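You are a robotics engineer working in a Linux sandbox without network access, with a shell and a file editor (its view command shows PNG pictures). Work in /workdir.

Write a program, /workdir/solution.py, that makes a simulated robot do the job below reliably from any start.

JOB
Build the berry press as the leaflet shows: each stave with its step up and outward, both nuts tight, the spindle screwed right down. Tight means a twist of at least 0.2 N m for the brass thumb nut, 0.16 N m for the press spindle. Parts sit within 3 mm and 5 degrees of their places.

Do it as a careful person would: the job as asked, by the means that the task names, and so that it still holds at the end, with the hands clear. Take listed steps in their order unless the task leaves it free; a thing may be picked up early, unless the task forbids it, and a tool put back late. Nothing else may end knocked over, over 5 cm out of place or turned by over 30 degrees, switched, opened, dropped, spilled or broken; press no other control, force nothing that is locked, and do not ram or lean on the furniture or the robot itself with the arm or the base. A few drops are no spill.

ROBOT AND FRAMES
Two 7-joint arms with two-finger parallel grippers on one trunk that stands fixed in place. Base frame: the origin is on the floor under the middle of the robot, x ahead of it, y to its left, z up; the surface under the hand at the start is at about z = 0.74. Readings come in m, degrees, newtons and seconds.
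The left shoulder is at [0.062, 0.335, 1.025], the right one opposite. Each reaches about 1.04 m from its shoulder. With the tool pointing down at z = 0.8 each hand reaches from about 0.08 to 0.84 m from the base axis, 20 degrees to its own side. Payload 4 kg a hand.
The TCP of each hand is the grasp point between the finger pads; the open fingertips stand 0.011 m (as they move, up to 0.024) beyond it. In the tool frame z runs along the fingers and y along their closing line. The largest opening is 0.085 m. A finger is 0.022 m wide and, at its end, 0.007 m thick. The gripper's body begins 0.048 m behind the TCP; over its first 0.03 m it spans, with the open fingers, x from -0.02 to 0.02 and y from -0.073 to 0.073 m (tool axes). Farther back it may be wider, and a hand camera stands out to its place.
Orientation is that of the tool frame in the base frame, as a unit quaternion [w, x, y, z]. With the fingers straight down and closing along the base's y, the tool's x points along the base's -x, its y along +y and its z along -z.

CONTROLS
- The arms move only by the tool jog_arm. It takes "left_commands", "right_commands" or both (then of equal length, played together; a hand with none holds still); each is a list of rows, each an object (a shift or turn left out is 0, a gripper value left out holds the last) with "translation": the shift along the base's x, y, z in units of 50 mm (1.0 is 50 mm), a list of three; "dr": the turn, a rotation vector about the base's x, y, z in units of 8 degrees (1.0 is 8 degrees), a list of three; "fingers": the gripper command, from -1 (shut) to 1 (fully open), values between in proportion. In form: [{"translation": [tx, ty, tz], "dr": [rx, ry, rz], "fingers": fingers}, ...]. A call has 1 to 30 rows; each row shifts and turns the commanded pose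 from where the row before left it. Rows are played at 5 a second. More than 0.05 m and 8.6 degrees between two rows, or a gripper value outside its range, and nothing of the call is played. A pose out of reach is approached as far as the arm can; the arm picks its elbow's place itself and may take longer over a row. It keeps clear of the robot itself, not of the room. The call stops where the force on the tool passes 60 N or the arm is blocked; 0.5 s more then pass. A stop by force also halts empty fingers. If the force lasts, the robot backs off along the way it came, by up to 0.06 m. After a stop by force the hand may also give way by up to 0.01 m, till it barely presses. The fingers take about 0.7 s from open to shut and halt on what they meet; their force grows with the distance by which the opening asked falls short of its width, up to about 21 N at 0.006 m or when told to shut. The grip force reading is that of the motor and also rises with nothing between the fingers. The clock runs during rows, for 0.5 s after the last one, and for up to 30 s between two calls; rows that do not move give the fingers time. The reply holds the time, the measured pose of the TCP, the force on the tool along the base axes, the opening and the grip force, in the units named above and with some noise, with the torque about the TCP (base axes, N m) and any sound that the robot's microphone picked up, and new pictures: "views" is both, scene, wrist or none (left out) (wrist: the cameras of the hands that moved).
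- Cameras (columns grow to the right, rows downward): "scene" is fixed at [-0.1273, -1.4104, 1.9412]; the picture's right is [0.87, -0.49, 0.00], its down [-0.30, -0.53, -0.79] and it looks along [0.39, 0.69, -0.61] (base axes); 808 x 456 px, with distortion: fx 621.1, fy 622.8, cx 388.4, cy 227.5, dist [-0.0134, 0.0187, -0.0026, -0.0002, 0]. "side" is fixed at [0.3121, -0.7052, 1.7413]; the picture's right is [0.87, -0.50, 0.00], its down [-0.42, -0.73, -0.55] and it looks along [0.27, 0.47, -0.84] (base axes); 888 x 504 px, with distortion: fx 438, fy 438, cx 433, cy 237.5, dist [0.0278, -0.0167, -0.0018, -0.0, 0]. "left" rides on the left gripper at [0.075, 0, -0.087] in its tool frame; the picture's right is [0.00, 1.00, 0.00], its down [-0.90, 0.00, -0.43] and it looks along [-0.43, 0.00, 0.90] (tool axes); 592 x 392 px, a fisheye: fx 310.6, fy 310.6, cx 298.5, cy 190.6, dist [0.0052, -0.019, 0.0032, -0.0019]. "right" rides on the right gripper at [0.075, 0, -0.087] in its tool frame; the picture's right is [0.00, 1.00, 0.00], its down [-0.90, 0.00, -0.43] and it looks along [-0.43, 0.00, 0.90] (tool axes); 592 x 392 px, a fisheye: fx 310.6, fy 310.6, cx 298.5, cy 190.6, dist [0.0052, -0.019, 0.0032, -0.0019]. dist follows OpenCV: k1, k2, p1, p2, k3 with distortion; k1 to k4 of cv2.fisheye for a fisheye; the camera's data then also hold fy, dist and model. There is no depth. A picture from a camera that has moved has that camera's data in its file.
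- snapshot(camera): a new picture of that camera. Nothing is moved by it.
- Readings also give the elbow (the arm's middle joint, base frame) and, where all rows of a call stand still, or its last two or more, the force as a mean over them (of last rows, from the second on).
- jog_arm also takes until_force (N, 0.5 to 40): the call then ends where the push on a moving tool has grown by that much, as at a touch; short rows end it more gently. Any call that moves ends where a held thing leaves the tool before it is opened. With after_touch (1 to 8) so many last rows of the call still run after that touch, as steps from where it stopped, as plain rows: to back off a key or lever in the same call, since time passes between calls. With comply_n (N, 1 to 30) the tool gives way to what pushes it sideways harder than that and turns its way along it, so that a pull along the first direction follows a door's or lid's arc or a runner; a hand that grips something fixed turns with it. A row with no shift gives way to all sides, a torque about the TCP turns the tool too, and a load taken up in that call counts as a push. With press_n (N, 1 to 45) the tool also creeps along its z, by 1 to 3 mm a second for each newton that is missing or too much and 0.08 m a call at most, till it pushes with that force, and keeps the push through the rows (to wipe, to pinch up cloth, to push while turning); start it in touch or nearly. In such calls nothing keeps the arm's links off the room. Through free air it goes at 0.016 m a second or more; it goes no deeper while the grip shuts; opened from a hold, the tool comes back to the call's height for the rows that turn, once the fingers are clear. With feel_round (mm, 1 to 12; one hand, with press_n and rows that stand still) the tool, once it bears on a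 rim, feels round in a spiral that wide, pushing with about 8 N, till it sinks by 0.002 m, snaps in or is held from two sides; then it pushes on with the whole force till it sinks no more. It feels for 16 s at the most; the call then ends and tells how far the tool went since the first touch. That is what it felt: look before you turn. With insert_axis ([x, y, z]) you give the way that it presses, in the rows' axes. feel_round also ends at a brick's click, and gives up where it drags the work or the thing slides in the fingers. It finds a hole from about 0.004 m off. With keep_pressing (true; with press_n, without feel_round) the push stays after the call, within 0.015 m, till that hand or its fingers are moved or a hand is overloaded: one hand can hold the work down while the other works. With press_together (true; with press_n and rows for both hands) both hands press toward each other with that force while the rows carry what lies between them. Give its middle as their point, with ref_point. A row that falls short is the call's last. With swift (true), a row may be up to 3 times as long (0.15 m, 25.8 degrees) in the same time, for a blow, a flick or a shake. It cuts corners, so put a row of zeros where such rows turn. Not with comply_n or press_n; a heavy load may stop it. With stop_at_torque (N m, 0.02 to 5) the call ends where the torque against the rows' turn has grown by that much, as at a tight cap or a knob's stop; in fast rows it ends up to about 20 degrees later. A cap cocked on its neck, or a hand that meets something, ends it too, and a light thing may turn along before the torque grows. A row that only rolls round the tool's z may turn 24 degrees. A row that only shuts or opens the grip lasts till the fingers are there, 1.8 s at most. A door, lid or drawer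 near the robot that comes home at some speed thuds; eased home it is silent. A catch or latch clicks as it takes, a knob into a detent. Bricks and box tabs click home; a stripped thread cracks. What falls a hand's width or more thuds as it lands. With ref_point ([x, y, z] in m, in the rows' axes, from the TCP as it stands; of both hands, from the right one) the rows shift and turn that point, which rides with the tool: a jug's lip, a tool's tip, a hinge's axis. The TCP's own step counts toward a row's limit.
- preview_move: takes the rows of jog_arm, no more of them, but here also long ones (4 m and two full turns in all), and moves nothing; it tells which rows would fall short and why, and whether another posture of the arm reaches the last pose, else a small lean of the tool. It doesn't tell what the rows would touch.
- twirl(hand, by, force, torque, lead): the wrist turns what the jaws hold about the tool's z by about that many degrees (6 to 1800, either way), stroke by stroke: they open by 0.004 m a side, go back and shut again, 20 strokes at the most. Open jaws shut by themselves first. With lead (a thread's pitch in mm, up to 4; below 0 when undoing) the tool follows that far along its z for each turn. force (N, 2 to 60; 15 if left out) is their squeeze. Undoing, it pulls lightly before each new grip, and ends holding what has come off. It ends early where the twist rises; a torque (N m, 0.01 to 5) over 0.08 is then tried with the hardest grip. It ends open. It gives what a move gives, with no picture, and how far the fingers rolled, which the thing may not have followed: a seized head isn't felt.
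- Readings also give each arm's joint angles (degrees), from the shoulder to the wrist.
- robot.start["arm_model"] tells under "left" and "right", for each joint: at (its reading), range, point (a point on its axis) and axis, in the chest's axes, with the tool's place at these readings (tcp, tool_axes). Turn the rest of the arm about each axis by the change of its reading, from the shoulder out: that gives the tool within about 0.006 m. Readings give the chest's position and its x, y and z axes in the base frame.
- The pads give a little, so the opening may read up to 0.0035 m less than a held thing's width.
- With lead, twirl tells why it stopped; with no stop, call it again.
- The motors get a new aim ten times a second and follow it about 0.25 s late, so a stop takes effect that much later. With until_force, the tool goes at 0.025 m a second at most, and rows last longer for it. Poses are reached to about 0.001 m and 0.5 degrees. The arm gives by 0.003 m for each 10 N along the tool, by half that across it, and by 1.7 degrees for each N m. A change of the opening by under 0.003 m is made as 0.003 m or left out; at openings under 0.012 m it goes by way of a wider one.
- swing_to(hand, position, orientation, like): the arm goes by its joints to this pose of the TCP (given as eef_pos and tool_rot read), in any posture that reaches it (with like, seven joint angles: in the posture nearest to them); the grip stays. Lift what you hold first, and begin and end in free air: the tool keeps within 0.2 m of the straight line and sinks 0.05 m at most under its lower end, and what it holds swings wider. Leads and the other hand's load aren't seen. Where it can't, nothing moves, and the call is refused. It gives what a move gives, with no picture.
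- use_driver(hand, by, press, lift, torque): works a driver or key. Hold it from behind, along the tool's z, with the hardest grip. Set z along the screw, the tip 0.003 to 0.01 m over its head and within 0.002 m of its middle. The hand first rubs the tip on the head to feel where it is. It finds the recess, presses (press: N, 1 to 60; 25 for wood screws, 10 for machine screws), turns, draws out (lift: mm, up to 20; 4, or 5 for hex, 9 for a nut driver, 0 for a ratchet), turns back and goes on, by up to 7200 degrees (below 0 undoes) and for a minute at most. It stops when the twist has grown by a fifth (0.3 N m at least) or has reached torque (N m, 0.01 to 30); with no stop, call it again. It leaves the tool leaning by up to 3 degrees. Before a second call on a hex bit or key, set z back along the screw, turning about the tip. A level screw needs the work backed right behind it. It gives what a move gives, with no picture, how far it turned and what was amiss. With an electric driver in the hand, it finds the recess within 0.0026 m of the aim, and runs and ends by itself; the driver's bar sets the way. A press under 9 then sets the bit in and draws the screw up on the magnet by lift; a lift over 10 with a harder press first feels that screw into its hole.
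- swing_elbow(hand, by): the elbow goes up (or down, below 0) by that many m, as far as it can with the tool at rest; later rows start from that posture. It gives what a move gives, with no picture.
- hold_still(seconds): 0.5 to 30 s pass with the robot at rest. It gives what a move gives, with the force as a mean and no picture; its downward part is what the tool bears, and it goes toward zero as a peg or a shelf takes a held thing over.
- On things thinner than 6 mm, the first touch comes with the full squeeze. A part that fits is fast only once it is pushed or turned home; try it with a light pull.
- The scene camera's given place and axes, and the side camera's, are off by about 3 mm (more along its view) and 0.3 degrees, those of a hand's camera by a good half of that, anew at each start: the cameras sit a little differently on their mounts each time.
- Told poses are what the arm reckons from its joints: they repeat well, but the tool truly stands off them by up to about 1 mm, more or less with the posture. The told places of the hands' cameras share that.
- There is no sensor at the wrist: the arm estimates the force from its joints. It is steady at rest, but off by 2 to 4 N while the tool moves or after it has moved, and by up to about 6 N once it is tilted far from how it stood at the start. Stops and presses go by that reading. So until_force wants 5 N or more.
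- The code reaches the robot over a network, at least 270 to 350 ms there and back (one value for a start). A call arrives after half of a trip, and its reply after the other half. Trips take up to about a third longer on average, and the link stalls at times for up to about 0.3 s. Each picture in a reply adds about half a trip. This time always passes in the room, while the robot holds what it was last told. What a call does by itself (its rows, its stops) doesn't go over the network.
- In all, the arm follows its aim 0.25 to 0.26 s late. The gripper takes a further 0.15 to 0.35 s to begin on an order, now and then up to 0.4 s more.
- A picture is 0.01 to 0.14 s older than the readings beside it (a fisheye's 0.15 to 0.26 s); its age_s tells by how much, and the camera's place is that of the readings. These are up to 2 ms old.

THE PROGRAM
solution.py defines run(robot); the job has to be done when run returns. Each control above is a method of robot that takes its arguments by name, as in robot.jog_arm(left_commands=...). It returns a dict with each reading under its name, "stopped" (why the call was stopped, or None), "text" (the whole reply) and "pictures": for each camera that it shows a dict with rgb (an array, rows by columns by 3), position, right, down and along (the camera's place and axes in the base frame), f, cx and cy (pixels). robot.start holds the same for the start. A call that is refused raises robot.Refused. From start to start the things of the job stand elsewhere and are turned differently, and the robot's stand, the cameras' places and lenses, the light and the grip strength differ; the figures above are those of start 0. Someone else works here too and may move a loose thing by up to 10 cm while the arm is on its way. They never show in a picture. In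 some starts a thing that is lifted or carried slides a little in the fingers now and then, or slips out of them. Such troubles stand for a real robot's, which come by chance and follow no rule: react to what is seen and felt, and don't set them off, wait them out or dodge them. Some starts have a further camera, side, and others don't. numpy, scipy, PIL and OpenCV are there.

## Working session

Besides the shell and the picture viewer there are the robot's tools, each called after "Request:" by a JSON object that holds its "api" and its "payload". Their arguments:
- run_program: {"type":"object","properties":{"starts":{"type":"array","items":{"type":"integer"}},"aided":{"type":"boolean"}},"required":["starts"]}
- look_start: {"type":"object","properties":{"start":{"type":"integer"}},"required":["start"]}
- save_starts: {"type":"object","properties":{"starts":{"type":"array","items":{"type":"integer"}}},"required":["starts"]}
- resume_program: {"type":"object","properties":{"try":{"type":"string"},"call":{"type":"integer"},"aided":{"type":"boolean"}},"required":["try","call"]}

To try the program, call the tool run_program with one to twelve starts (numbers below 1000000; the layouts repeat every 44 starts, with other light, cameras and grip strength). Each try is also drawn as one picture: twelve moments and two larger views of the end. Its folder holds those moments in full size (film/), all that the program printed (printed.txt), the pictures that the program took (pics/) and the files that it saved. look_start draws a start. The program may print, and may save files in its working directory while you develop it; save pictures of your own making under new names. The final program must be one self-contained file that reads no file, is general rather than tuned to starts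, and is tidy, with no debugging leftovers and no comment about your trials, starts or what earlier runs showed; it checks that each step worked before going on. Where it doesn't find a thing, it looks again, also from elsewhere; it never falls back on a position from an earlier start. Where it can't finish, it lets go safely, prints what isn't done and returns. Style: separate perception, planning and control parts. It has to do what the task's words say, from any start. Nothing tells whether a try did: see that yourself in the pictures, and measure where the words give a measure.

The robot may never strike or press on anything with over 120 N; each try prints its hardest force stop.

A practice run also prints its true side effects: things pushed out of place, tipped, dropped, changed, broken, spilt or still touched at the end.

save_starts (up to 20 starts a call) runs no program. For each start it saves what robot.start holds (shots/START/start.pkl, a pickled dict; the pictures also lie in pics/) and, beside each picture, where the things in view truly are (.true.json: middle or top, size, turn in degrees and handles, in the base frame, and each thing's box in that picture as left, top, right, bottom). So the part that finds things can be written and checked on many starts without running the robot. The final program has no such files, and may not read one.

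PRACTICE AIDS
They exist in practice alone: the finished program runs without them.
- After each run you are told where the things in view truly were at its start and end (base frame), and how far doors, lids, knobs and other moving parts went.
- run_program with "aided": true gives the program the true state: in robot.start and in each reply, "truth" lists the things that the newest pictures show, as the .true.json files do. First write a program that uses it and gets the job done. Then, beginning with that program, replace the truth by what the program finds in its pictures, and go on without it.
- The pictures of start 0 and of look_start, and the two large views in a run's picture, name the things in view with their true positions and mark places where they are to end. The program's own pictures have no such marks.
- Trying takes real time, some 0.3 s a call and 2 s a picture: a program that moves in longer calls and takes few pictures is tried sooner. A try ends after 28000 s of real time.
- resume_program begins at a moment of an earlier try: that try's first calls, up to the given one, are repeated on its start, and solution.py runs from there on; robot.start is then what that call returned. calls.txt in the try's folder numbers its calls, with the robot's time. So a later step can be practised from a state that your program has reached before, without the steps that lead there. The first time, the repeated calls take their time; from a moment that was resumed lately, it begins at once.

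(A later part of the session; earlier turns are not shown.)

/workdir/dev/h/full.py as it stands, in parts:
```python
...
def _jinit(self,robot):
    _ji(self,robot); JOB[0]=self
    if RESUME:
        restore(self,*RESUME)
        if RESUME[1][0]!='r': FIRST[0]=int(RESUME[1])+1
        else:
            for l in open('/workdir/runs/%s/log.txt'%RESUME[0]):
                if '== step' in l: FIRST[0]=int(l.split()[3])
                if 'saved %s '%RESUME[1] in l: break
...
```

Request:
{"api": "run_program", "payload": {"starts": [103,104,105,106,107,108,109,110,111,112,113,114], "aided": true}}

```text
start 103: the program ran to its end; ended at 1978 s after 714 calls; force stops 0; side effects: none; picture: runs/072_start103/film.png
truly, at the start (base frame, m): press base middle [0.631, 0.006, 0.836], turned -168.0 degrees; juice pan middle [0.691, 0.245, 0.755], turned -74.0 degrees; basket stave middle [0.674, -0.189, 0.792], turned -86.0 degrees; basket stave middle [0.677, -0.231, 0.792], turned -86.0 degrees; basket stave middle [0.68, -0.273, 0.792], turned -86.0 degrees; basket stave middle [0.683, -0.314, 0.792], turned -86.0 degrees; basket stave middle [0.687, -0.356, 0.792], turned -86.0 degrees; basket stave middle [0.726, -0.185, 0.792], turned -86.0 degrees; basket stave middle [0.729, -0.227, 0.792], turned -86.0 degrees; basket stave middle [0.732, -0.269, 0.792], turned -86.0 degrees; basket stave middle [0.735, -0.311, 0.792], turned -86.0 degrees; basket stave middle [0.738, -0.353, 0.792], turned -86.0 degrees; green hoop middle [0.773, 0.423, 0.748], turned 26.0 degrees; press stamp middle [0.53, 0.286, 0.788], turned -91.0 degrees; press post middle [0.462, 0.272, 0.802], turned 95.0 degrees; press post middle [0.514, 0.412, 0.802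], turned -139.0 degrees
truly, at the end (base frame, m): press base middle [0.49, -0.02, 0.836], turned -98.0 degrees; juice pan middle [0.474, -0.018, 0.783], turned -98.0 degrees; basket stave middle [0.51, 0.019, 0.819], turned 154.0 degrees; basket stave middle [0.534, -0.026, 0.819], turned 82.0 degrees; basket stave middle [0.499, -0.064, 0.819], turned 10.0 degrees; basket stave middle [0.523, -0.05, 0.819], turned 46.0 degrees; basket stave middle [0.529, 0.001, 0.819], turned 118.0 degrees; basket stave middle [0.726, -0.185, 0.792], turned -86.0 degrees; basket stave middle [0.447, -0.015, 0.819], turned -98.0 degrees; basket stave middle [0.483, 0.023, 0.819], turned -170.0 degrees; basket stave middle [0.458, 0.01, 0.819], turned -133.0 degrees; basket stave middle [0.902, -0.44, 0.746], turned 166.0 degrees; green hoop middle [0.773, 0.423, 0.748], turned 26.0 degrees; press stamp middle [0.53, 0.286, 0.788], turned -91.0 degrees; press post middle [0.462, 0.272, 0.802], turned 95.0 degrees; press post middle [0.514, 0.412, 0.802], turned -139.0 degrees
Trouble: the right hand dropped it (harness).
Trouble: no hand can move the stave 10.
Trouble: no hand can get at the stave.
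Trouble: no hand can get at the stave.
Trouble: no hand can get at the stave.
Trouble: no hand can get at the stave.
Trouble: no hand can get at the stave.
Trouble: no hand can get at the stave.
Giving up, as it failed 8 times. Not done: the stave in slot 2, the stave in slot 3, the hoop, centring the pan, centring the hoop, the stamp, centring the stamp, post 1, post 2, checking the basket, the beam, starting nut 1, tightening nut 1, starting nut 2, tightening nut 2, starting the spindle, screwing the spindle down, verify.

start 104: the program ran to its end; ended at 2607 s after 1103 calls; force stops 0; side effects: none; picture: runs/072_start104/film.png
truly, at the start (base frame, m): press base middle [0.572, -0.043, 0.836], turned 95.0 degrees; juice pan middle [0.576, 0.188, 0.755], turned -100.0 degrees; basket stave middle [0.61, -0.231, 0.792], turned -105.0 degrees; basket stave middle [0.599, -0.271, 0.792], turned -105.0 degrees; basket stave middle [0.588, -0.312, 0.792], turned -105.0 degrees; basket stave middle [0.577, -0.352, 0.792], turned -105.0 degrees; basket stave middle [0.566, -0.393, 0.792], turned -105.0 degrees; basket stave middle [0.661, -0.244, 0.792], turned -105.0 degrees; basket stave middle [0.65, -0.285, 0.792], turned -105.0 degrees; basket stave middle [0.638, -0.325, 0.792], turned -105.0 degrees; basket stave middle [0.627, -0.366, 0.792], turned -105.0 degrees; basket stave middle [0.616, -0.407, 0.792], turned -105.0 degrees; green hoop middle [0.736, 0.39, 0.748], turned -76.0 degrees; press stamp middle [0.374, 0.171, 0.788], turned -79.0 degrees; press post middle [0.396, 0.283, 0.802], turned -54.0 degrees; press post middle [0.527, 0.414, 0.802], turned -126.0 degrees
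truly, at the end (base frame, m): press base middle [0.48, -0.02, 0.836], turned 80.0 degrees; juice pan middle [0.496, -0.024, 0.783], turned 79.0 degrees; basket stave middle [0.459, -0.059, 0.819], turned -29.0 degrees; basket stave middle [0.44, -0.039, 0.819], turned -66.0 degrees; basket stave middle [0.437, -0.012, 0.819], turned -101.0 degrees; basket stave middle [0.45, 0.011, 0.819], turned -137.0 degrees; basket stave middle [0.475, 0.023, 0.819], turned -173.0 degrees; basket stave middle [0.502, 0.017, 0.819], turned 151.0 degrees; basket stave middle [0.52, -0.003, 0.819], turned 115.0 degrees; basket stave middle [0.523, -0.029, 0.819], turned 79.0 degrees; basket stave middle [0.51, -0.053, 0.819], turned 42.0 degrees; basket stave middle [0.485, -0.064, 0.819], turned 7.0 degrees; green hoop middle [0.48, -0.02, 0.855], turned -83.0 degrees; press stamp middle [0.48, -0.022, 0.838], turned -114.0 degrees; press post middle [0.497, 0.078, 0.83], turned -107.0 degrees; press post middle [0.462, -0.119, 0.83], turned 132.0 degrees
Trouble: the right hand dropped it (harness).
Trouble: the left hand dropped it (harness).
The press is built.

start 105: the program ran to its end; ended at 2459 s after 1054 calls; force stops 0; side effects: none; picture: runs/072_start105/film.png
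truly, at the start (base frame, m): press base middle [0.591, -0.096, 0.836], turned 90.0 degrees; juice pan middle [0.633, 0.149, 0.755], turned -112.0 degrees; basket stave middle [0.584, -0.351, 0.792], turned -96.0 degrees; basket stave middle [0.579, -0.392, 0.792], turned -96.0 degrees; basket stave middle [0.575, -0.434, 0.792], turned -96.0 degrees; basket stave middle [0.57, -0.476, 0.792], turned -96.0 degrees; basket stave middle [0.565, -0.518, 0.792], turned -96.0 degrees; basket stave middle [0.636, -0.357, 0.792], turned -96.0 degrees; basket stave middle [0.631, -0.398, 0.792], turned -96.0 degrees; basket stave middle [0.626, -0.44, 0.792], turned -96.0 degrees; basket stave middle [0.622, -0.482, 0.792], turned -96.0 degrees; basket stave middle [0.617, -0.523, 0.792], turned -96.0 degrees; green hoop middle [0.706, 0.372, 0.748], turned -28.0 degrees; press stamp middle [0.409, 0.136, 0.788], turned 99.0 degrees; press post middle [0.363, -0.199, 0.802], turned -115.0 degrees; press post middle [0.468, 0.32, 0.802], turned -131.0 degrees
truly, at the end (base frame, m): press base middle [0.479, -0.059, 0.836], turned 59.0 degrees; juice pan middle [0.493, -0.068, 0.783], turned 59.0 degrees; basket stave middle [0.462, -0.018, 0.819], turned -157.0 degrees; basket stave middle [0.489, -0.017, 0.819], turned 167.0 degrees; basket stave middle [0.441, -0.036, 0.819], turned -121.0 degrees; basket stave middle [0.435, -0.063, 0.819], turned -85.0 degrees; basket stave middle [0.446, -0.088, 0.819], turned -49.0 degrees; basket stave middle [0.496, -0.1, 0.819], turned 23.0 degrees; basket stave middle [0.469, -0.102, 0.819], turned -13.0 degrees; basket stave middle [0.517, -0.082, 0.819], turned 59.0 degrees; basket stave middle [0.522, -0.055, 0.819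], turned 95.0 degrees; basket stave middle [0.512, -0.031, 0.819], turned 131.0 degrees; green hoop middle [0.48, -0.059, 0.855], turned -86.0 degrees; press stamp middle [0.479, -0.059, 0.838], turned 96.0 degrees; press post middle [0.531, 0.027, 0.83], turned -84.0 degrees; press post middle [0.428, -0.145, 0.83], turned 141.0 degrees
Trouble: the left hand dropped it (harness).
Trouble: the right hand dropped it (harness).
The press is built.

start 106: the program ran to its end; ended at 2697 s after 1101 calls; force stops 0; side effects: none; picture: runs/072_start106/film.png
truly, at the start (base frame, m): press base middle [0.637, 0.005, 0.836], turned -79.0 degrees; juice pan middle [0.622, 0.228, 0.755], turned -92.0 degrees; basket stave middle [0.6, -0.242, 0.792], turned -78.0 degrees; basket stave middle [0.609, -0.283, 0.792], turned -78.0 degrees; basket stave middle [0.618, -0.324, 0.792], turned -78.0 degrees; basket stave middle [0.627, -0.365, 0.792], turned -78.0 degrees; basket stave middle [0.635, -0.406, 0.792], turned -78.0 degrees; basket stave middle [0.651, -0.231, 0.792], turned -78.0 degrees; basket stave middle [0.66, -0.272, 0.792], turned -78.0 degrees; basket stave middle [0.669, -0.313, 0.792], turned -78.0 degrees; basket stave middle [0.677, -0.354, 0.792], turned -78.0 degrees; basket stave middle [0.686, -0.395, 0.792], turned -78.0 degrees; green hoop middle [0.824, 0.375, 0.748], turned 41.0 degrees; press stamp middle [0.478, 0.186, 0.788], turned -83.0 degrees; press post middle [0.469, 0.327, 0.802], turned -25.0 degrees; press post middle [0.542, 0.358, 0.802], turned -59.0 degrees
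truly, at the end (base frame, m): press base middle [0.46, -0.02, 0.836], turned -94.0 degrees; juice pan middle [0.443, -0.019, 0.783], turned -94.0 degrees; basket stave middle [0.47, -0.063, 0.819], turned 14.0 degrees; basket stave middle [0.493, -0.048, 0.819], turned 50.0 degrees; basket stave middle [0.503, -0.023, 0.819], turned 86.0 degrees; basket stave middle [0.496, 0.003, 0.819], turned 122.0 degrees; basket stave middle [0.476, 0.02, 0.819], turned 158.0 degrees; basket stave middle [0.449, 0.023, 0.819], turned -165.0 degrees; basket stave middle [0.426, 0.008, 0.819], turned -129.0 degrees; basket stave middle [0.416, -0.017, 0.819], turned -94.0 degrees; basket stave middle [0.422, -0.044, 0.819], turned -57.0 degrees; basket stave middle [0.443, -0.061, 0.819], turned -23.0 degrees; green hoop middle [0.461, -0.019, 0.855], turned 41.0 degrees; press stamp middle [0.46, -0.02, 0.838], turned -90.0 degrees; press post middle [0.453, -0.12, 0.83], turned -122.0 degrees; press post middle [0.467, 0.08, 0.83], turned -103.0 degrees
Trouble: the right hand dropped it (harness).
Trouble: the right hand dropped it (harness).
Trouble: the left hand dropped it (harness).
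Trouble: the right hand dropped it (harness).
The press is built.

start 107: the program ran to its end; ended at 3318 s after 1349 calls; force stops 0; side effects: none; picture: runs/072_start107/film.png
truly, at the start (base frame, m): press base middle [0.656, -0.017, 0.836], turned -89.0 degrees; juice pan middle [0.67, 0.219, 0.755], turned -95.0 degrees; basket stave middle [0.691, -0.206, 0.792], turned -107.0 degrees; basket stave middle [0.679, -0.246, 0.792], turned -107.0 degrees; basket stave middle [0.667, -0.286, 0.792], turned -107.0 degrees; basket stave middle [0.655, -0.326, 0.792], turned -107.0 degrees; basket stave middle [0.643, -0.366, 0.792], turned -107.0 degrees; basket stave middle [0.741, -0.221, 0.792], turned -107.0 degrees; basket stave middle [0.729, -0.261, 0.792], turned -107.0 degrees; basket stave middle [0.717, -0.301, 0.792], turned -107.0 degrees; basket stave middle [0.704, -0.341, 0.792], turned -107.0 degrees; basket stave middle [0.692, -0.381, 0.792], turned -107.0 degrees; green hoop middle [0.591, 0.374, 0.748], turned -15.0 degrees; press stamp middle [0.442, 0.303, 0.788], turned 75.0 degrees; press post middle [0.477, 0.14, 0.802], turned -161.0 degrees; press post middle [0.472, 0.423, 0.802], turned 123.0 degrees
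truly, at the end (base frame, m): press base middle [0.481, 0.0, 0.836], turned -89.0 degrees; juice pan middle [0.464, 0.0, 0.783], turned -89.0 degrees; basket stave middle [0.466, 0.042, 0.819], turned -161.0 degrees; basket stave middle [0.515, 0.026, 0.819], turned 127.0 degrees; basket stave middle [0.524, 0.001, 0.819], turned 91.0 degrees; basket stave middle [0.517, -0.025, 0.819], turned 55.0 degrees; basket stave middle [0.495, -0.041, 0.819], turned 19.0 degrees; basket stave middle [0.468, -0.042, 0.819], turned -17.0 degrees; basket stave middle [0.446, -0.027, 0.819], turned -53.0 degrees; basket stave middle [0.436, -0.001, 0.819], turned -88.0 degrees; basket stave middle [0.444, 0.026, 0.819], turned -125.0 degrees; basket stave middle [0.493, 0.042, 0.819], turned 163.0 degrees; green hoop middle [0.481, 0.0, 0.855], turned -44.0 degrees; press stamp middle [0.481, 0.0, 0.838], turned 118.0 degrees; press post middle [0.479, 0.1, 0.83], turned 174.0 degrees; press post middle [0.483, -0.1, 0.83], turned 101.0 degrees
Trouble: the right hand dropped it (harness).
Trouble: the left hand dropped it (harness).
Trouble: the left hand dropped it (harness).
Trouble: the right hand dropped it (harness).
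Trouble: the right hand dropped it (harness).
The press is built.

start 108: the program ran to its end; ended at 2827 s after 1163 calls; force stops 0; side effects: none; picture: runs/072_start108/film.png
truly, at the start (base frame, m): press base middle [0.657, -0.047, 0.836], turned -91.0 degrees; juice pan middle [0.696, 0.168, 0.755], turned -86.0 degrees; basket stave middle [0.641, -0.22, 0.792], turned -93.0 degrees; basket stave middle [0.638, -0.262, 0.792], turned -93.0 degrees; basket stave middle [0.636, -0.304, 0.792], turned -93.0 degrees; basket stave middle [0.634, -0.346, 0.792], turned -93.0 degrees; basket stave middle [0.632, -0.388, 0.792], turned -93.0 degrees; basket stave middle [0.692, -0.223, 0.792], turned -93.0 degrees; basket stave middle [0.69, -0.265, 0.792], turned -93.0 degrees; basket stave middle [0.688, -0.307, 0.792], turned -93.0 degrees; basket stave middle [0.686, -0.349, 0.792], turned -93.0 degrees; basket stave middle [0.684, -0.391, 0.792], turned -93.0 degrees; green hoop middle [0.567, 0.388, 0.748], turned -133.0 degrees; press stamp middle [0.549, 0.188, 0.788], turned -109.0 degrees; press post middle [0.804, 0.047, 0.802], turned 97.0 degrees; press post middle [0.451, 0.271, 0.802], turned 124.0 degrees
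truly, at the end (base frame, m): press base middle [0.48, -0.021, 0.836], turned -91.0 degrees; juice pan middle [0.463, -0.021, 0.783], turned -90.0 degrees; basket stave middle [0.494, 0.021, 0.819], turned 160.0 degrees; basket stave middle [0.515, 0.004, 0.819], turned 126.0 degrees; basket stave middle [0.524, -0.021, 0.819], turned 89.0 degrees; basket stave middle [0.493, -0.063, 0.819], turned 18.0 degrees; basket stave middle [0.515, -0.047, 0.819], turned 54.0 degrees; basket stave middle [0.466, -0.063, 0.819], turned -18.0 degrees; basket stave middle [0.444, -0.046, 0.819], turned -55.0 degrees; basket stave middle [0.436, -0.02, 0.819], turned -91.0 degrees; basket stave middle [0.467, 0.021, 0.819], turned -162.0 degrees; basket stave middle [0.444, 0.005, 0.819], turned -126.0 degrees; green hoop middle [0.479, -0.021, 0.855], turned 177.0 degrees; press stamp middle [0.48, -0.02, 0.838], turned -116.0 degrees; press post middle [0.482, 0.079, 0.83], turned 99.0 degrees; press post middle [0.478, -0.121, 0.83], turned 40.0 degrees
Trouble: the fingers met something on the way to the beam.
Trouble: the left hand dropped it (harness).
Trouble: the fingers met something on the way to the spindle.
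Trouble: the right hand stopped in row 1 (right hand): the held thing left the tool; the commanded pose is now the measured one.
Trouble: there is no free way for the hand.
Trouble: the spindle has not been found.
Trouble: the fingers did not get hold of the spindle.
Trouble: the fingers did not get hold of the spindle.
Trouble: the spindle has not been found.
Trouble: the fingers did not get hold of the spindle.
Giving up, as it failed 8 times. Not done: starting the spindle, screwing the spindle down, verify.

start 109: the program ran to its end; ended at 1955 s after 637 calls; force stops 0; side effects: none; picture: runs/072_start109/film.png
truly, at the start (base frame, m): press base middle [0.592, -0.104, 0.836], turned -92.0 degrees; juice pan middle [0.474, 0.114, 0.755], turned -96.0 degrees; basket stave middle [0.56, -0.333, 0.792], turned -90.0 degrees; basket stave middle [0.56, -0.375, 0.792], turned -90.0 degrees; basket stave middle [0.56, -0.417, 0.792], turned -90.0 degrees; basket stave middle [0.56, -0.459, 0.792], turned -90.0 degrees; basket stave middle [0.56, -0.501, 0.792], turned -90.0 degrees; basket stave middle [0.612, -0.332, 0.792], turned -90.0 degrees; basket stave middle [0.612, -0.374, 0.792], turned -90.0 degrees; basket stave middle [0.612, -0.416, 0.792], turned -90.0 degrees; basket stave middle [0.612, -0.458, 0.792], turned -90.0 degrees; basket stave middle [0.612, -0.5, 0.792], turned -90.0 degrees; green hoop middle [0.646, 0.273, 0.748], turned 83.0 degrees; press stamp middle [0.441, 0.358, 0.788], turned 177.0 degrees; press post middle [0.328, 0.036, 0.802], turned 24.0 degrees; press post middle [0.411, -0.031, 0.802], turned 71.0 degrees
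truly, at the end (base frame, m): press base middle [0.471, 0.0, 0.836], turned -92.0 degrees; juice pan middle [0.455, 0.001, 0.783], turned -92.0 degrees; basket stave middle [0.484, -0.042, 0.819], turned 15.0 degrees; basket stave middle [0.506, -0.027, 0.819], turned 52.0 degrees; basket stave middle [0.515, -0.001, 0.819], turned 88.0 degrees; basket stave middle [0.508, 0.025, 0.819], turned 123.0 degrees; basket stave middle [0.487, 0.041, 0.819], turned 160.0 degrees; basket stave middle [0.53, -0.077, 0.774], turned -20.0 degrees; basket stave middle [0.612, -0.375, 0.792], turned -90.0 degrees; basket stave middle [0.612, -0.417, 0.792], turned -90.0 degrees; basket stave middle [0.612, -0.459, 0.792], turned -90.0 degrees; basket stave middle [0.612, -0.501, 0.792], turned -90.0 degrees; green hoop middle [0.646, 0.273, 0.748], turned 83.0 degrees; press stamp middle [0.441, 0.358, 0.788], turned 177.0 degrees; press post middle [0.328, 0.036, 0.802], turned 24.0 degrees; press post middle [0.41, 0.212, 0.802], turned 97.0 degrees
Trouble: the right hand dropped it (harness).
Trouble: the stave 6 has not been found.
Trouble: the stave 6 has not been found.
Trouble: the stave 6 has not been found.
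Trouble: the stave 6 has not been found.
Trouble: the stave 6 has not been found.
Trouble: the stave 6 has not been found.
Trouble: the stave 6 has not been found.
Giving up, as it failed 8 times. Not done: the stave in slot 9, the stave in slot 10, the stave in slot 1, the stave in slot 2, the stave in slot 3, the hoop, centring the pan, centring the hoop, the stamp, centring the stamp, post 1, post 2, checking the basket, the beam, starting nut 1, tightening nut 1, starting nut 2, tightening nut 2, starting the spindle, screwing the spindle down, verify.

start 110: the program ran to its end; ended at 2514 s after 1104 calls; force stops 0; side effects: none; picture: runs/072_start110/film.png
truly, at the start (base frame, m): press base middle [0.729, -0.16, 0.836], turned 83.0 degrees; juice pan middle [0.664, 0.117, 0.755], turned -88.0 degrees; basket stave middle [0.74, -0.368, 0.792], turned -110.0 degrees; basket stave middle [0.726, -0.407, 0.792], turned -110.0 degrees; basket stave middle [0.712, -0.447, 0.792], turned -110.0 degrees; basket stave middle [0.698, -0.487, 0.792], turned -110.0 degrees; basket stave middle [0.684, -0.526, 0.792], turned -110.0 degrees; basket stave middle [0.789, -0.386, 0.792], turned -110.0 degrees; basket stave middle [0.775, -0.425, 0.792], turned -110.0 degrees; basket stave middle [0.761, -0.465, 0.792], turned -110.0 degrees; basket stave middle [0.747, -0.504, 0.792], turned -110.0 degrees; basket stave middle [0.733, -0.544, 0.792], turned -110.0 degrees; green hoop middle [0.799, 0.299, 0.748], turned 124.0 degrees; press stamp middle [0.562, 0.283, 0.788], turned 40.0 degrees; press post middle [0.589, 0.003, 0.802], turned 50.0 degrees; press post middle [0.518, 0.107, 0.802], turned 54.0 degrees
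truly, at the end (base frame, m): press base middle [0.539, 0.02, 0.836], turned 98.0 degrees; juice pan middle [0.555, 0.022, 0.783], turned 98.0 degrees; basket stave middle [0.531, -0.023, 0.819], turned -11.0 degrees; basket stave middle [0.507, -0.01, 0.819], turned -47.0 degrees; basket stave middle [0.495, 0.014, 0.819], turned -82.0 degrees; basket stave middle [0.5, 0.041, 0.819], turned -117.0 degrees; basket stave middle [0.52, 0.06, 0.819], turned -154.0 degrees; basket stave middle [0.547, 0.063, 0.819], turned 170.0 degrees; basket stave middle [0.571, 0.05, 0.819], turned 134.0 degrees; basket stave middle [0.583, 0.026, 0.819], turned 98.0 degrees; basket stave middle [0.578, 0.0, 0.819], turned 61.0 degrees; basket stave middle [0.558, -0.019, 0.819], turned 26.0 degrees; green hoop middle [0.539, 0.02, 0.855], turned 158.0 degrees; press stamp middle [1.003, 0.035, 0.767], turned -126.0 degrees; press post middle [0.474, 0.338, 0.802], turned 113.0 degrees; press post middle [0.473, 0.214, 0.802], turned 52.0 degrees
Trouble: the right hand dropped it (harness).
Trouble: the right hand dropped it (harness).
Trouble: the left hand dropped it (harness).
Trouble: the left hand dropped it (harness).
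Trouble: the stamp has not been found.
Trouble: the stamp has not been found.
Trouble: the stamp has not been found.
Trouble: the stamp has not been found.
Trouble: the stamp has not been found.
Trouble: the stamp has not been found.
Trouble: the stamp has not been found.
Giving up, as it failed 8 times. Not done: the stamp, centring the stamp, post 1, post 2, checking the basket, the beam, starting nut 1, tightening nut 1, starting nut 2, tightening nut 2, starting the spindle, screwing the spindle down, verify.

start 111: the program ran to its end; ended at 2398 s after 997 calls; force stops 0; side effects: bp nut2 on the floor; picture: runs/072_start111/film.png
truly, at the start (base frame, m): press base middle [0.538, 0.042, 0.836], turned -92.0 degrees; juice pan middle [0.538, 0.284, 0.755], turned -82.0 degrees; basket stave middle [0.49, -0.187, 0.792], turned -75.0 degrees; basket stave middle [0.501, -0.228, 0.792], turned -75.0 degrees; basket stave middle [0.512, -0.268, 0.792], turned -75.0 degrees; basket stave middle [0.523, -0.309, 0.792], turned -75.0 degrees; basket stave middle [0.534, -0.35, 0.792], turned -75.0 degrees; basket stave middle [0.54, -0.174, 0.792], turned -75.0 degrees; basket stave middle [0.551, -0.214, 0.792], turned -75.0 degrees; basket stave middle [0.562, -0.255, 0.792], turned -75.0 degrees; basket stave middle [0.573, -0.295, 0.792], turned -75.0 degrees; basket stave middle [0.584, -0.336, 0.792], turned -75.0 degrees; green hoop middle [0.45, 0.454, 0.748], turned 134.0 degrees; press stamp middle [0.313, 0.339, 0.788], turned -70.0 degrees; press post middle [0.387, 0.222, 0.802], turned 151.0 degrees; press post middle [0.599, 0.408, 0.802], turned 82.0 degrees
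truly, at the end (base frame, m): press base middle [0.46, 0.0, 0.836], turned -91.0 degrees; juice pan middle [0.444, 0.0, 0.783], turned -91.0 degrees; basket stave middle [0.495, -0.026, 0.819], turned 53.0 degrees; basket stave middle [0.472, -0.042, 0.819], turned 17.0 degrees; basket stave middle [0.503, -0.001, 0.819], turned 89.0 degrees; basket stave middle [0.495, 0.026, 0.819], turned 125.0 degrees; basket stave middle [0.474, 0.041, 0.819], turned 161.0 degrees; basket stave middle [0.425, 0.026, 0.819], turned -127.0 degrees; basket stave middle [0.447, 0.042, 0.819], turned -163.0 degrees; basket stave middle [0.416, 0.001, 0.819], turned -91.0 degrees; basket stave middle [0.424, -0.026, 0.819], turned -55.0 degrees; basket stave middle [0.446, -0.042, 0.819], turned -19.0 degrees; green hoop middle [0.461, 0.0, 0.855], turned 70.0 degrees; press stamp middle [0.46, 0.0, 0.838], turned -102.0 degrees; press post middle [0.458, -0.1, 0.83], turned 116.0 degrees; press post middle [0.462, 0.1, 0.83], turned 53.0 degrees
Trouble: the left hand dropped it (harness).
Trouble: the right hand dropped it (harness).
Trouble: the nut 2 has not been found.
Trouble: the nut 2 has not been found.
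Trouble: the nut 2 has not been found.
Trouble: the nut 2 has not been found.
Trouble: the nut 2 has not been found.
Trouble: the nut 2 has not been found.
Trouble: the nut 2 has not been found.
Giving up, as it failed 8 times. Not done: starting nut 1, tightening nut 1, starting nut 2, tightening nut 2, starting the spindle, screwing the spindle down, verify.

start 112: the program ran to its end; ended at 3402 s after 1483 calls; force stops 0; side effects: none; picture: runs/072_start112/film.png
truly, at the start (base frame, m): press base middle [0.564, -0.161, 0.836], turned 5.0 degrees; juice pan middle [0.612, 0.088, 0.755], turned -94.0 degrees; basket stave middle [0.637, -0.306, 0.792], turned -84.0 degrees; basket stave middle [0.641, -0.347, 0.792], turned -84.0 degrees; basket stave middle [0.646, -0.389, 0.792], turned -84.0 degrees; basket stave middle [0.65, -0.431, 0.792], turned -84.0 degrees; basket stave middle [0.654, -0.473, 0.792], turned -84.0 degrees; basket stave middle [0.689, -0.301, 0.792], turned -84.0 degrees; basket stave middle [0.693, -0.342, 0.792], turned -84.0 degrees; basket stave middle [0.697, -0.384, 0.792], turned -84.0 degrees; basket stave middle [0.702, -0.426, 0.792], turned -84.0 degrees; basket stave middle [0.706, -0.468, 0.792], turned -84.0 degrees; green hoop middle [0.72, 0.29, 0.748], turned 165.0 degrees; press stamp middle [0.422, 0.032, 0.788], turned 48.0 degrees; press post middle [0.486, 0.271, 0.802], turned 96.0 degrees; press post middle [0.375, 0.24, 0.802], turned 52.0 degrees
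truly, at the end (base frame, m): press base middle [0.478, -0.08, 0.836], turned 55.0 degrees; juice pan middle [0.492, -0.09, 0.783], turned 56.0 degrees; basket stave middle [0.492, -0.039, 0.819], turned 164.0 degrees; basket stave middle [0.465, -0.039, 0.819], turned -160.0 degrees; basket stave middle [0.443, -0.056, 0.819], turned -125.0 degrees; basket stave middle [0.435, -0.082, 0.819], turned -89.0 degrees; basket stave middle [0.444, -0.107, 0.819], turned -53.0 degrees; basket stave middle [0.467, -0.123, 0.819], turned -16.0 degrees; basket stave middle [0.494, -0.122, 0.819], turned 18.0 degrees; basket stave middle [0.515, -0.105, 0.819], turned 55.0 degrees; basket stave middle [0.523, -0.079, 0.819], turned 92.0 degrees; basket stave middle [0.514, -0.054, 0.819], turned 128.0 degrees; green hoop middle [0.479, -0.08, 0.855], turned 156.0 degrees; press stamp middle [0.479, -0.08, 0.838], turned 44.0 degrees; press post middle [0.422, -0.162, 0.83], turned -26.0 degrees; press post middle [0.536, 0.002, 0.83], turned 40.0 degrees
Trouble: the right hand dropped it (harness).
Trouble: the right hand dropped it (harness).
Trouble: the right hand dropped it (harness).
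Trouble: the left hand dropped it (harness).
Trouble: the left hand dropped it (harness).
Trouble: the right hand dropped it (harness).
The press is built.

start 113: the program ran to its end; ended at 1868 s after 891 calls; force stops 0; side effects: bp stamp on the floor; picture: runs/072_start113/film.png
truly, at the start (base frame, m): press base middle [0.628, -0.157, 0.836], turned -84.0 degrees; juice pan middle [0.617, 0.068, 0.755], turned -85.0 degrees; basket stave middle [0.669, -0.383, 0.792], turned -104.0 degrees; basket stave middle [0.658, -0.424, 0.792], turned -104.0 degrees; basket stave middle [0.648, -0.464, 0.792], turned -104.0 degrees; basket stave middle [0.638, -0.505, 0.792], turned -104.0 degrees; basket stave middle [0.628, -0.546, 0.792], turned -104.0 degrees; basket stave middle [0.719, -0.395, 0.792], turned -104.0 degrees; basket stave middle [0.709, -0.436, 0.792], turned -104.0 degrees; basket stave middle [0.699, -0.477, 0.792], turned -104.0 degrees; basket stave middle [0.689, -0.518, 0.792], turned -104.0 degrees; basket stave middle [0.678, -0.558, 0.792], turned -104.0 degrees; green hoop middle [0.627, 0.256, 0.748], turned 173.0 degrees; press stamp middle [0.459, 0.098, 0.788], turned 87.0 degrees; press post middle [0.452, 0.197, 0.802], turned -165.0 degrees; press post middle [0.469, -0.13, 0.802], turned -162.0 degrees
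truly, at the end (base frame, m): press base middle [0.49, -0.021, 0.836], turned -98.0 degrees; juice pan middle [0.473, -0.019, 0.783], turned -98.0 degrees; basket stave middle [0.509, 0.018, 0.819], turned 155.0 degrees; basket stave middle [0.533, -0.027, 0.819], turned 82.0 degrees; basket stave middle [0.498, -0.064, 0.819], turned 10.0 degrees; basket stave middle [0.521, -0.051, 0.819], turned 46.0 degrees; basket stave middle [0.528, 0.0, 0.819], turned 118.0 degrees; basket stave middle [0.47, -0.061, 0.819], turned -26.0 degrees; basket stave middle [0.446, -0.015, 0.819], turned -97.0 degrees; basket stave middle [0.482, 0.022, 0.819], turned -169.0 degrees; basket stave middle [0.457, 0.009, 0.82], turned -133.0 degrees; basket stave middle [0.45, -0.042, 0.819], turned -62.0 degrees; green hoop middle [0.49, -0.021, 0.855], turned 136.0 degrees; press stamp middle [0.066, 0.313, 0.026], turned 100.0 degrees; press post middle [0.437, 0.21, 0.802], turned -101.0 degrees; press post middle [0.432, -0.712, 0.802], turned 99.0 degrees
Trouble: the right hand dropped it (harness).
Trouble: the left hand dropped it (harness).
Trouble: the stamp has not been found.
Trouble: the stamp has not been found.
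Trouble: the stamp has not been found.
Trouble: the stamp has not been found.
Trouble: the stamp has not been found.
Trouble: the stamp has not been found.
Trouble: the stamp has not been found.
Giving up, as it failed 8 times. Not done: the stamp, centring the stamp, post 1, post 2, checking the basket, the beam, starting nut 1, tightening nut 1, starting nut 2, tightening nut 2, starting the spindle, screwing the spindle down, verify.

start 114: the program ran to its end; ended at 3542 s after 1416 calls; force stops 0; side effects: none; picture: runs/072_start114/film.png
truly, at the start (base frame, m): press base middle [0.66, -0.013, 0.836], turned -100.0 degrees; juice pan middle [0.635, 0.255, 0.755], turned -87.0 degrees; basket stave middle [0.638, -0.257, 0.792], turned -89.0 degrees; basket stave middle [0.639, -0.299, 0.792], turned -89.0 degrees; basket stave middle [0.64, -0.341, 0.792], turned -89.0 degrees; basket stave middle [0.641, -0.383, 0.792], turned -89.0 degrees; basket stave middle [0.642, -0.425, 0.792], turned -89.0 degrees; basket stave middle [0.69, -0.255, 0.792], turned -89.0 degrees; basket stave middle [0.691, -0.297, 0.792], turned -89.0 degrees; basket stave middle [0.692, -0.339, 0.792], turned -89.0 degrees; basket stave middle [0.693, -0.381, 0.792], turned -89.0 degrees; basket stave middle [0.694, -0.423, 0.792], turned -89.0 degrees; green hoop middle [0.841, 0.355, 0.748], turned -153.0 degrees; press stamp middle [0.473, 0.233, 0.788], turned 3.0 degrees; press post middle [0.467, 0.47, 0.802], turned 139.0 degrees; press post middle [0.545, 0.372, 0.802], turned -78.0 degrees
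truly, at the end (base frame, m): press base middle [0.49, 0.001, 0.836], turned -85.0 degrees; juice pan middle [0.474, 0.001, 0.783], turned -85.0 degrees; basket stave middle [0.534, 0.006, 0.819], turned 95.0 degrees; basket stave middle [0.507, -0.038, 0.819], turned 23.0 degrees; basket stave middle [0.528, -0.02, 0.819], turned 59.0 degrees; basket stave middle [0.523, 0.031, 0.819], turned 131.0 degrees; basket stave middle [0.5, 0.045, 0.819], turned 167.0 degrees; basket stave middle [0.446, -0.001, 0.819], turned -85.0 degrees; basket stave middle [0.473, 0.043, 0.819], turned -157.0 degrees; basket stave middle [0.453, 0.025, 0.819], turned -121.0 degrees; basket stave middle [0.456, -0.027, 0.819], turned -49.0 degrees; basket stave middle [0.481, -0.041, 0.819], turned -13.0 degrees; green hoop middle [0.49, 0.002, 0.855], turned 149.0 degrees; press stamp middle [0.49, 0.002, 0.838], turned 7.0 degrees; press post middle [0.498, -0.098, 0.83], turned 20.0 degrees; press post middle [0.482, 0.101, 0.83], turned -100.0 degrees
Trouble: the right hand dropped it (harness).
Trouble: the fingers did not get hold of the stave 9.
Trouble: the right hand dropped it (harness).
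Trouble: the left hand dropped it (harness).
Trouble: the left hand dropped it (harness).
Trouble: the left hand dropped it (harness).
Trouble: there is no free way for the load.
The press is built.
```

```bash
cd /workdir; grep -H "VERIFY" runs/072_*/log.txt | cut -c9-260 | sed 's/\/log.txt//; s/the twist at the wrist rose to the torque asked for/TQ/g; s/the twist at the wrist rose to the torque asked fo/TQ/g' | head -70; grep -h TWIRLTEXT runs/072_start104/log.txt | head -3 | cut -c1-330
```

```text
_start104:[1032] VERIFY roll 0 stopped in row 2 (left hand): the torque grew by the amount asked; the commanded pose is now the measured one 0.7 [-0.06, -0.08, 0.01]
_start104:[1036] VERIFY free [-0.12, -0.12, -0.13]
_start104:[1043] VERIFY fwd 0 0.25 TQ | fingers rolled: 1.0 / strokes: 2 / stopped: TQ
_start104:[1048] VERIFY undo 0 0.15 TQ | fingers rolled: -11.0 / strokes: 2 / stopped: TQ 0.038
_start104:[1056] VERIFY undo 0 0.22 TQ | fingers rolled: -11.0 / strokes: 2 / stopped: TQ 0.038
_start104:[1064] VERIFY undo 0 0.3  | fingers rolled: -60.0 / strokes: 1 0.0387
_start104:[1076] VERIFY undo 1 0.15 TQ | fingers rolled: -12.0 / strokes: 2 / stopped: TQ 0.038
_start104:[1084] VERIFY undo 1 0.22 TQ | fingers rolled: -11.0 / strokes: 2 / stopped: TQ 0.038
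_start104:[1092] VERIFY undo 1 0.3  | fingers rolled: -60.0 / strokes: 1 0.0387
_start105:[1006] VERIFY roll 0 stopped in row 4 (left hand): the torque grew by the amount asked; the commanded pose is now the measured one 4.6 [-0.04, -0.19, -0.03]
_start105:[1010] VERIFY free [-0.11, -0.12, -0.12]
_start105:[1017] VERIFY fwd 0 0.25 TQ | fingers rolled: 2.0 / strokes: 2 / stopped: TQ
_start105:[1020] VERIFY undo 0 0.15  | fingers rolled: -60.0 / strokes: 3 0.0372
_start105:[1035] VERIFY undo 1 0.15 TQ | fingers rolled: -22.0 / strokes: 2 / stopped: TQ 0.0388
_start105:[1039] VERIFY undo 1 0.22 TQ | fingers rolled: -22.0 / strokes: 2 / stopped: TQ 0.0392
_start105:[1047] VERIFY undo 1 0.3  | fingers rolled: -60.0 / strokes: 1 0.0388
_start106:[1042] VERIFY roll 0 stopped in row 9 (right hand): the torque grew by the amount asked; the commanded pose is now the measured one 15.7 [0.13, -0.05, 0.05]
_start106:[1046] VERIFY free [0.07, 0.08, 0.08]
_start106:[1051] VERIFY fwd 0 0.25 TQ | fingers rolled: 1.0 / strokes: 2 / stopped: TQ
_start106:[1056] VERIFY undo 0 0.15 TQ | fingers rolled: 0.0 / strokes: 2 / stopped: TQ 0.0384
_start106:[1061] VERIFY undo 0 0.22  | fingers rolled: -60.0 / strokes: 1 0.0384
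_start106:[1077] VERIFY undo 1 0.15 TQ | fingers rolled: -1.0 / strokes: 2 / stopped: TQ 0.0371
_start106:[1085] VERIFY undo 1 0.22 TQ | fingers rolled: -2.0 / strokes: 2 / stopped: TQ 0.0371
_start106:[1093] VERIFY undo 1 0.3  | fingers rolled: -60.0 / strokes: 3 0.0371
_start107:[1299] VERIFY roll 0 stopped in row 12 (right hand): the torque grew by the amount asked; the commanded pose is now the measured one 21.4 [-0.21, -0.03, -0.12]
_start107:[1303] VERIFY free [-0.1, -0.08, -0.09]
_start107:[1306] VERIFY fwd 0 0.25 TQ | fingers rolled: 18.0 / strokes: 2 / stopped: TQ
_start107:[1313] VERIFY undo 0 0.15 TQ | fingers rolled: -1.0 / strokes: 2 / stopped: TQ 0.0386
_start107:[1317] VERIFY undo 0 0.22 TQ | fingers rolled: 0.0 / strokes: 2 / stopped: TQ 0.0386
_start107:[1324] VERIFY undo 0 0.3  | fingers rolled: -60.0 / strokes: 1 0.0394
_start107:[1334] VERIFY undo 1 0.15 TQ | fingers rolled: 0.0 / strokes: 2 / stopped: TQ 0.0378
_start107:[1342] VERIFY undo 1 0.22  | fingers rolled: -60.0 / strokes: 1 0.0359
_start112:[1422] VERIFY roll 0 stopped in row 9 (left hand): the torque grew by the amount asked; the commanded pose is now the measured one 15.3 [0.36, 0.09, 0.41]
_start112:[1426] VERIFY free [0.18, 0.16, 0.17]
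_start112:[1429] VERIFY fwd 0 0.25 TQ | fingers rolled: 1.0 / strokes: 2 / stopped: TQ
_start112:[1433] VERIFY undo 0 0.15 TQ | fingers rolled: 0.0 / strokes: 2 / stopped: TQ 0.0384
_start112:[1440] VERIFY undo 0 0.22 TQ | fingers rolled: 0.0 / strokes: 2 / stopped: TQ 0.0384
_start112:[1444] VERIFY undo 0 0.3 TQ | fingers rolled: 0.0 / strokes: 2 / stopped: TQ 0.0384
_start112:[1448] VERIFY undo 0 0.4  | fingers rolled: -60.0 / strokes: 1 0.038
_start112:[1462] VERIFY undo 1 0.15 TQ | fingers rolled: -15.0 / strokes: 2 / stopped: TQ 0.0388
_start112:[1468] VERIFY undo 1 0.22 TQ | fingers rolled: -1.0 / strokes: 2 / stopped: TQ 0.0384
_start112:[1472] VERIFY undo 1 0.3 TQ | fingers rolled: -17.0 / strokes: 2 / stopped: TQ 0.0392
_start112:[1476] VERIFY undo 1 0.4  | fingers rolled: -60.0 / strokes: 1 0.0388
_start114:[1374] VERIFY roll 0 stopped in row 10 (right hand): the torque grew by the amount asked; the commanded pose is now the measured one 17.1 [-0.19, -0.12, -0.1]
_start114:[1378] VERIFY free [-0.15, -0.16, -0.16]
_start114:[1381] VERIFY fwd 0 0.25 TQ | fingers rolled: 8.0 / strokes: 2 / stopped: TQ
_start114:[1387] VERIFY undo 0 0.15  | fingers rolled: -60.0 / strokes: 3 0.0378
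_start114:[1400] VERIFY undo 1 0.15 TQ | fingers rolled: -1.0 / strokes: 2 / stopped: TQ 0.0382
_start114:[1405] VERIFY undo 1 0.22 TQ | fingers rolled: 0.0 / strokes: 2 / stopped: TQ 0.0382
_start114:[1409] VERIFY undo 1 0.3  | fingers rolled: -60.0 / strokes: 1 0.0378
[783] TWIRLTEXT the twist at the wrist rose to the torque asked fo | fingers rolled: 56.0 / strokes: 2 / stopped: the twist at the wrist rose to the torque asked for
[856] TWIRLTEXT the twist at the wrist rose to the torque asked fo | fingers rolled: 21.0 / strokes: 2 / stopped: the twist at the wrist rose to the torque asked for
[1043] TWIRLTEXT the twist at the wrist rose to the torque asked fo | fingers rolled: 1.0 / strokes: 2 / stopped: the twist at the wrist rose to the torque asked for
```

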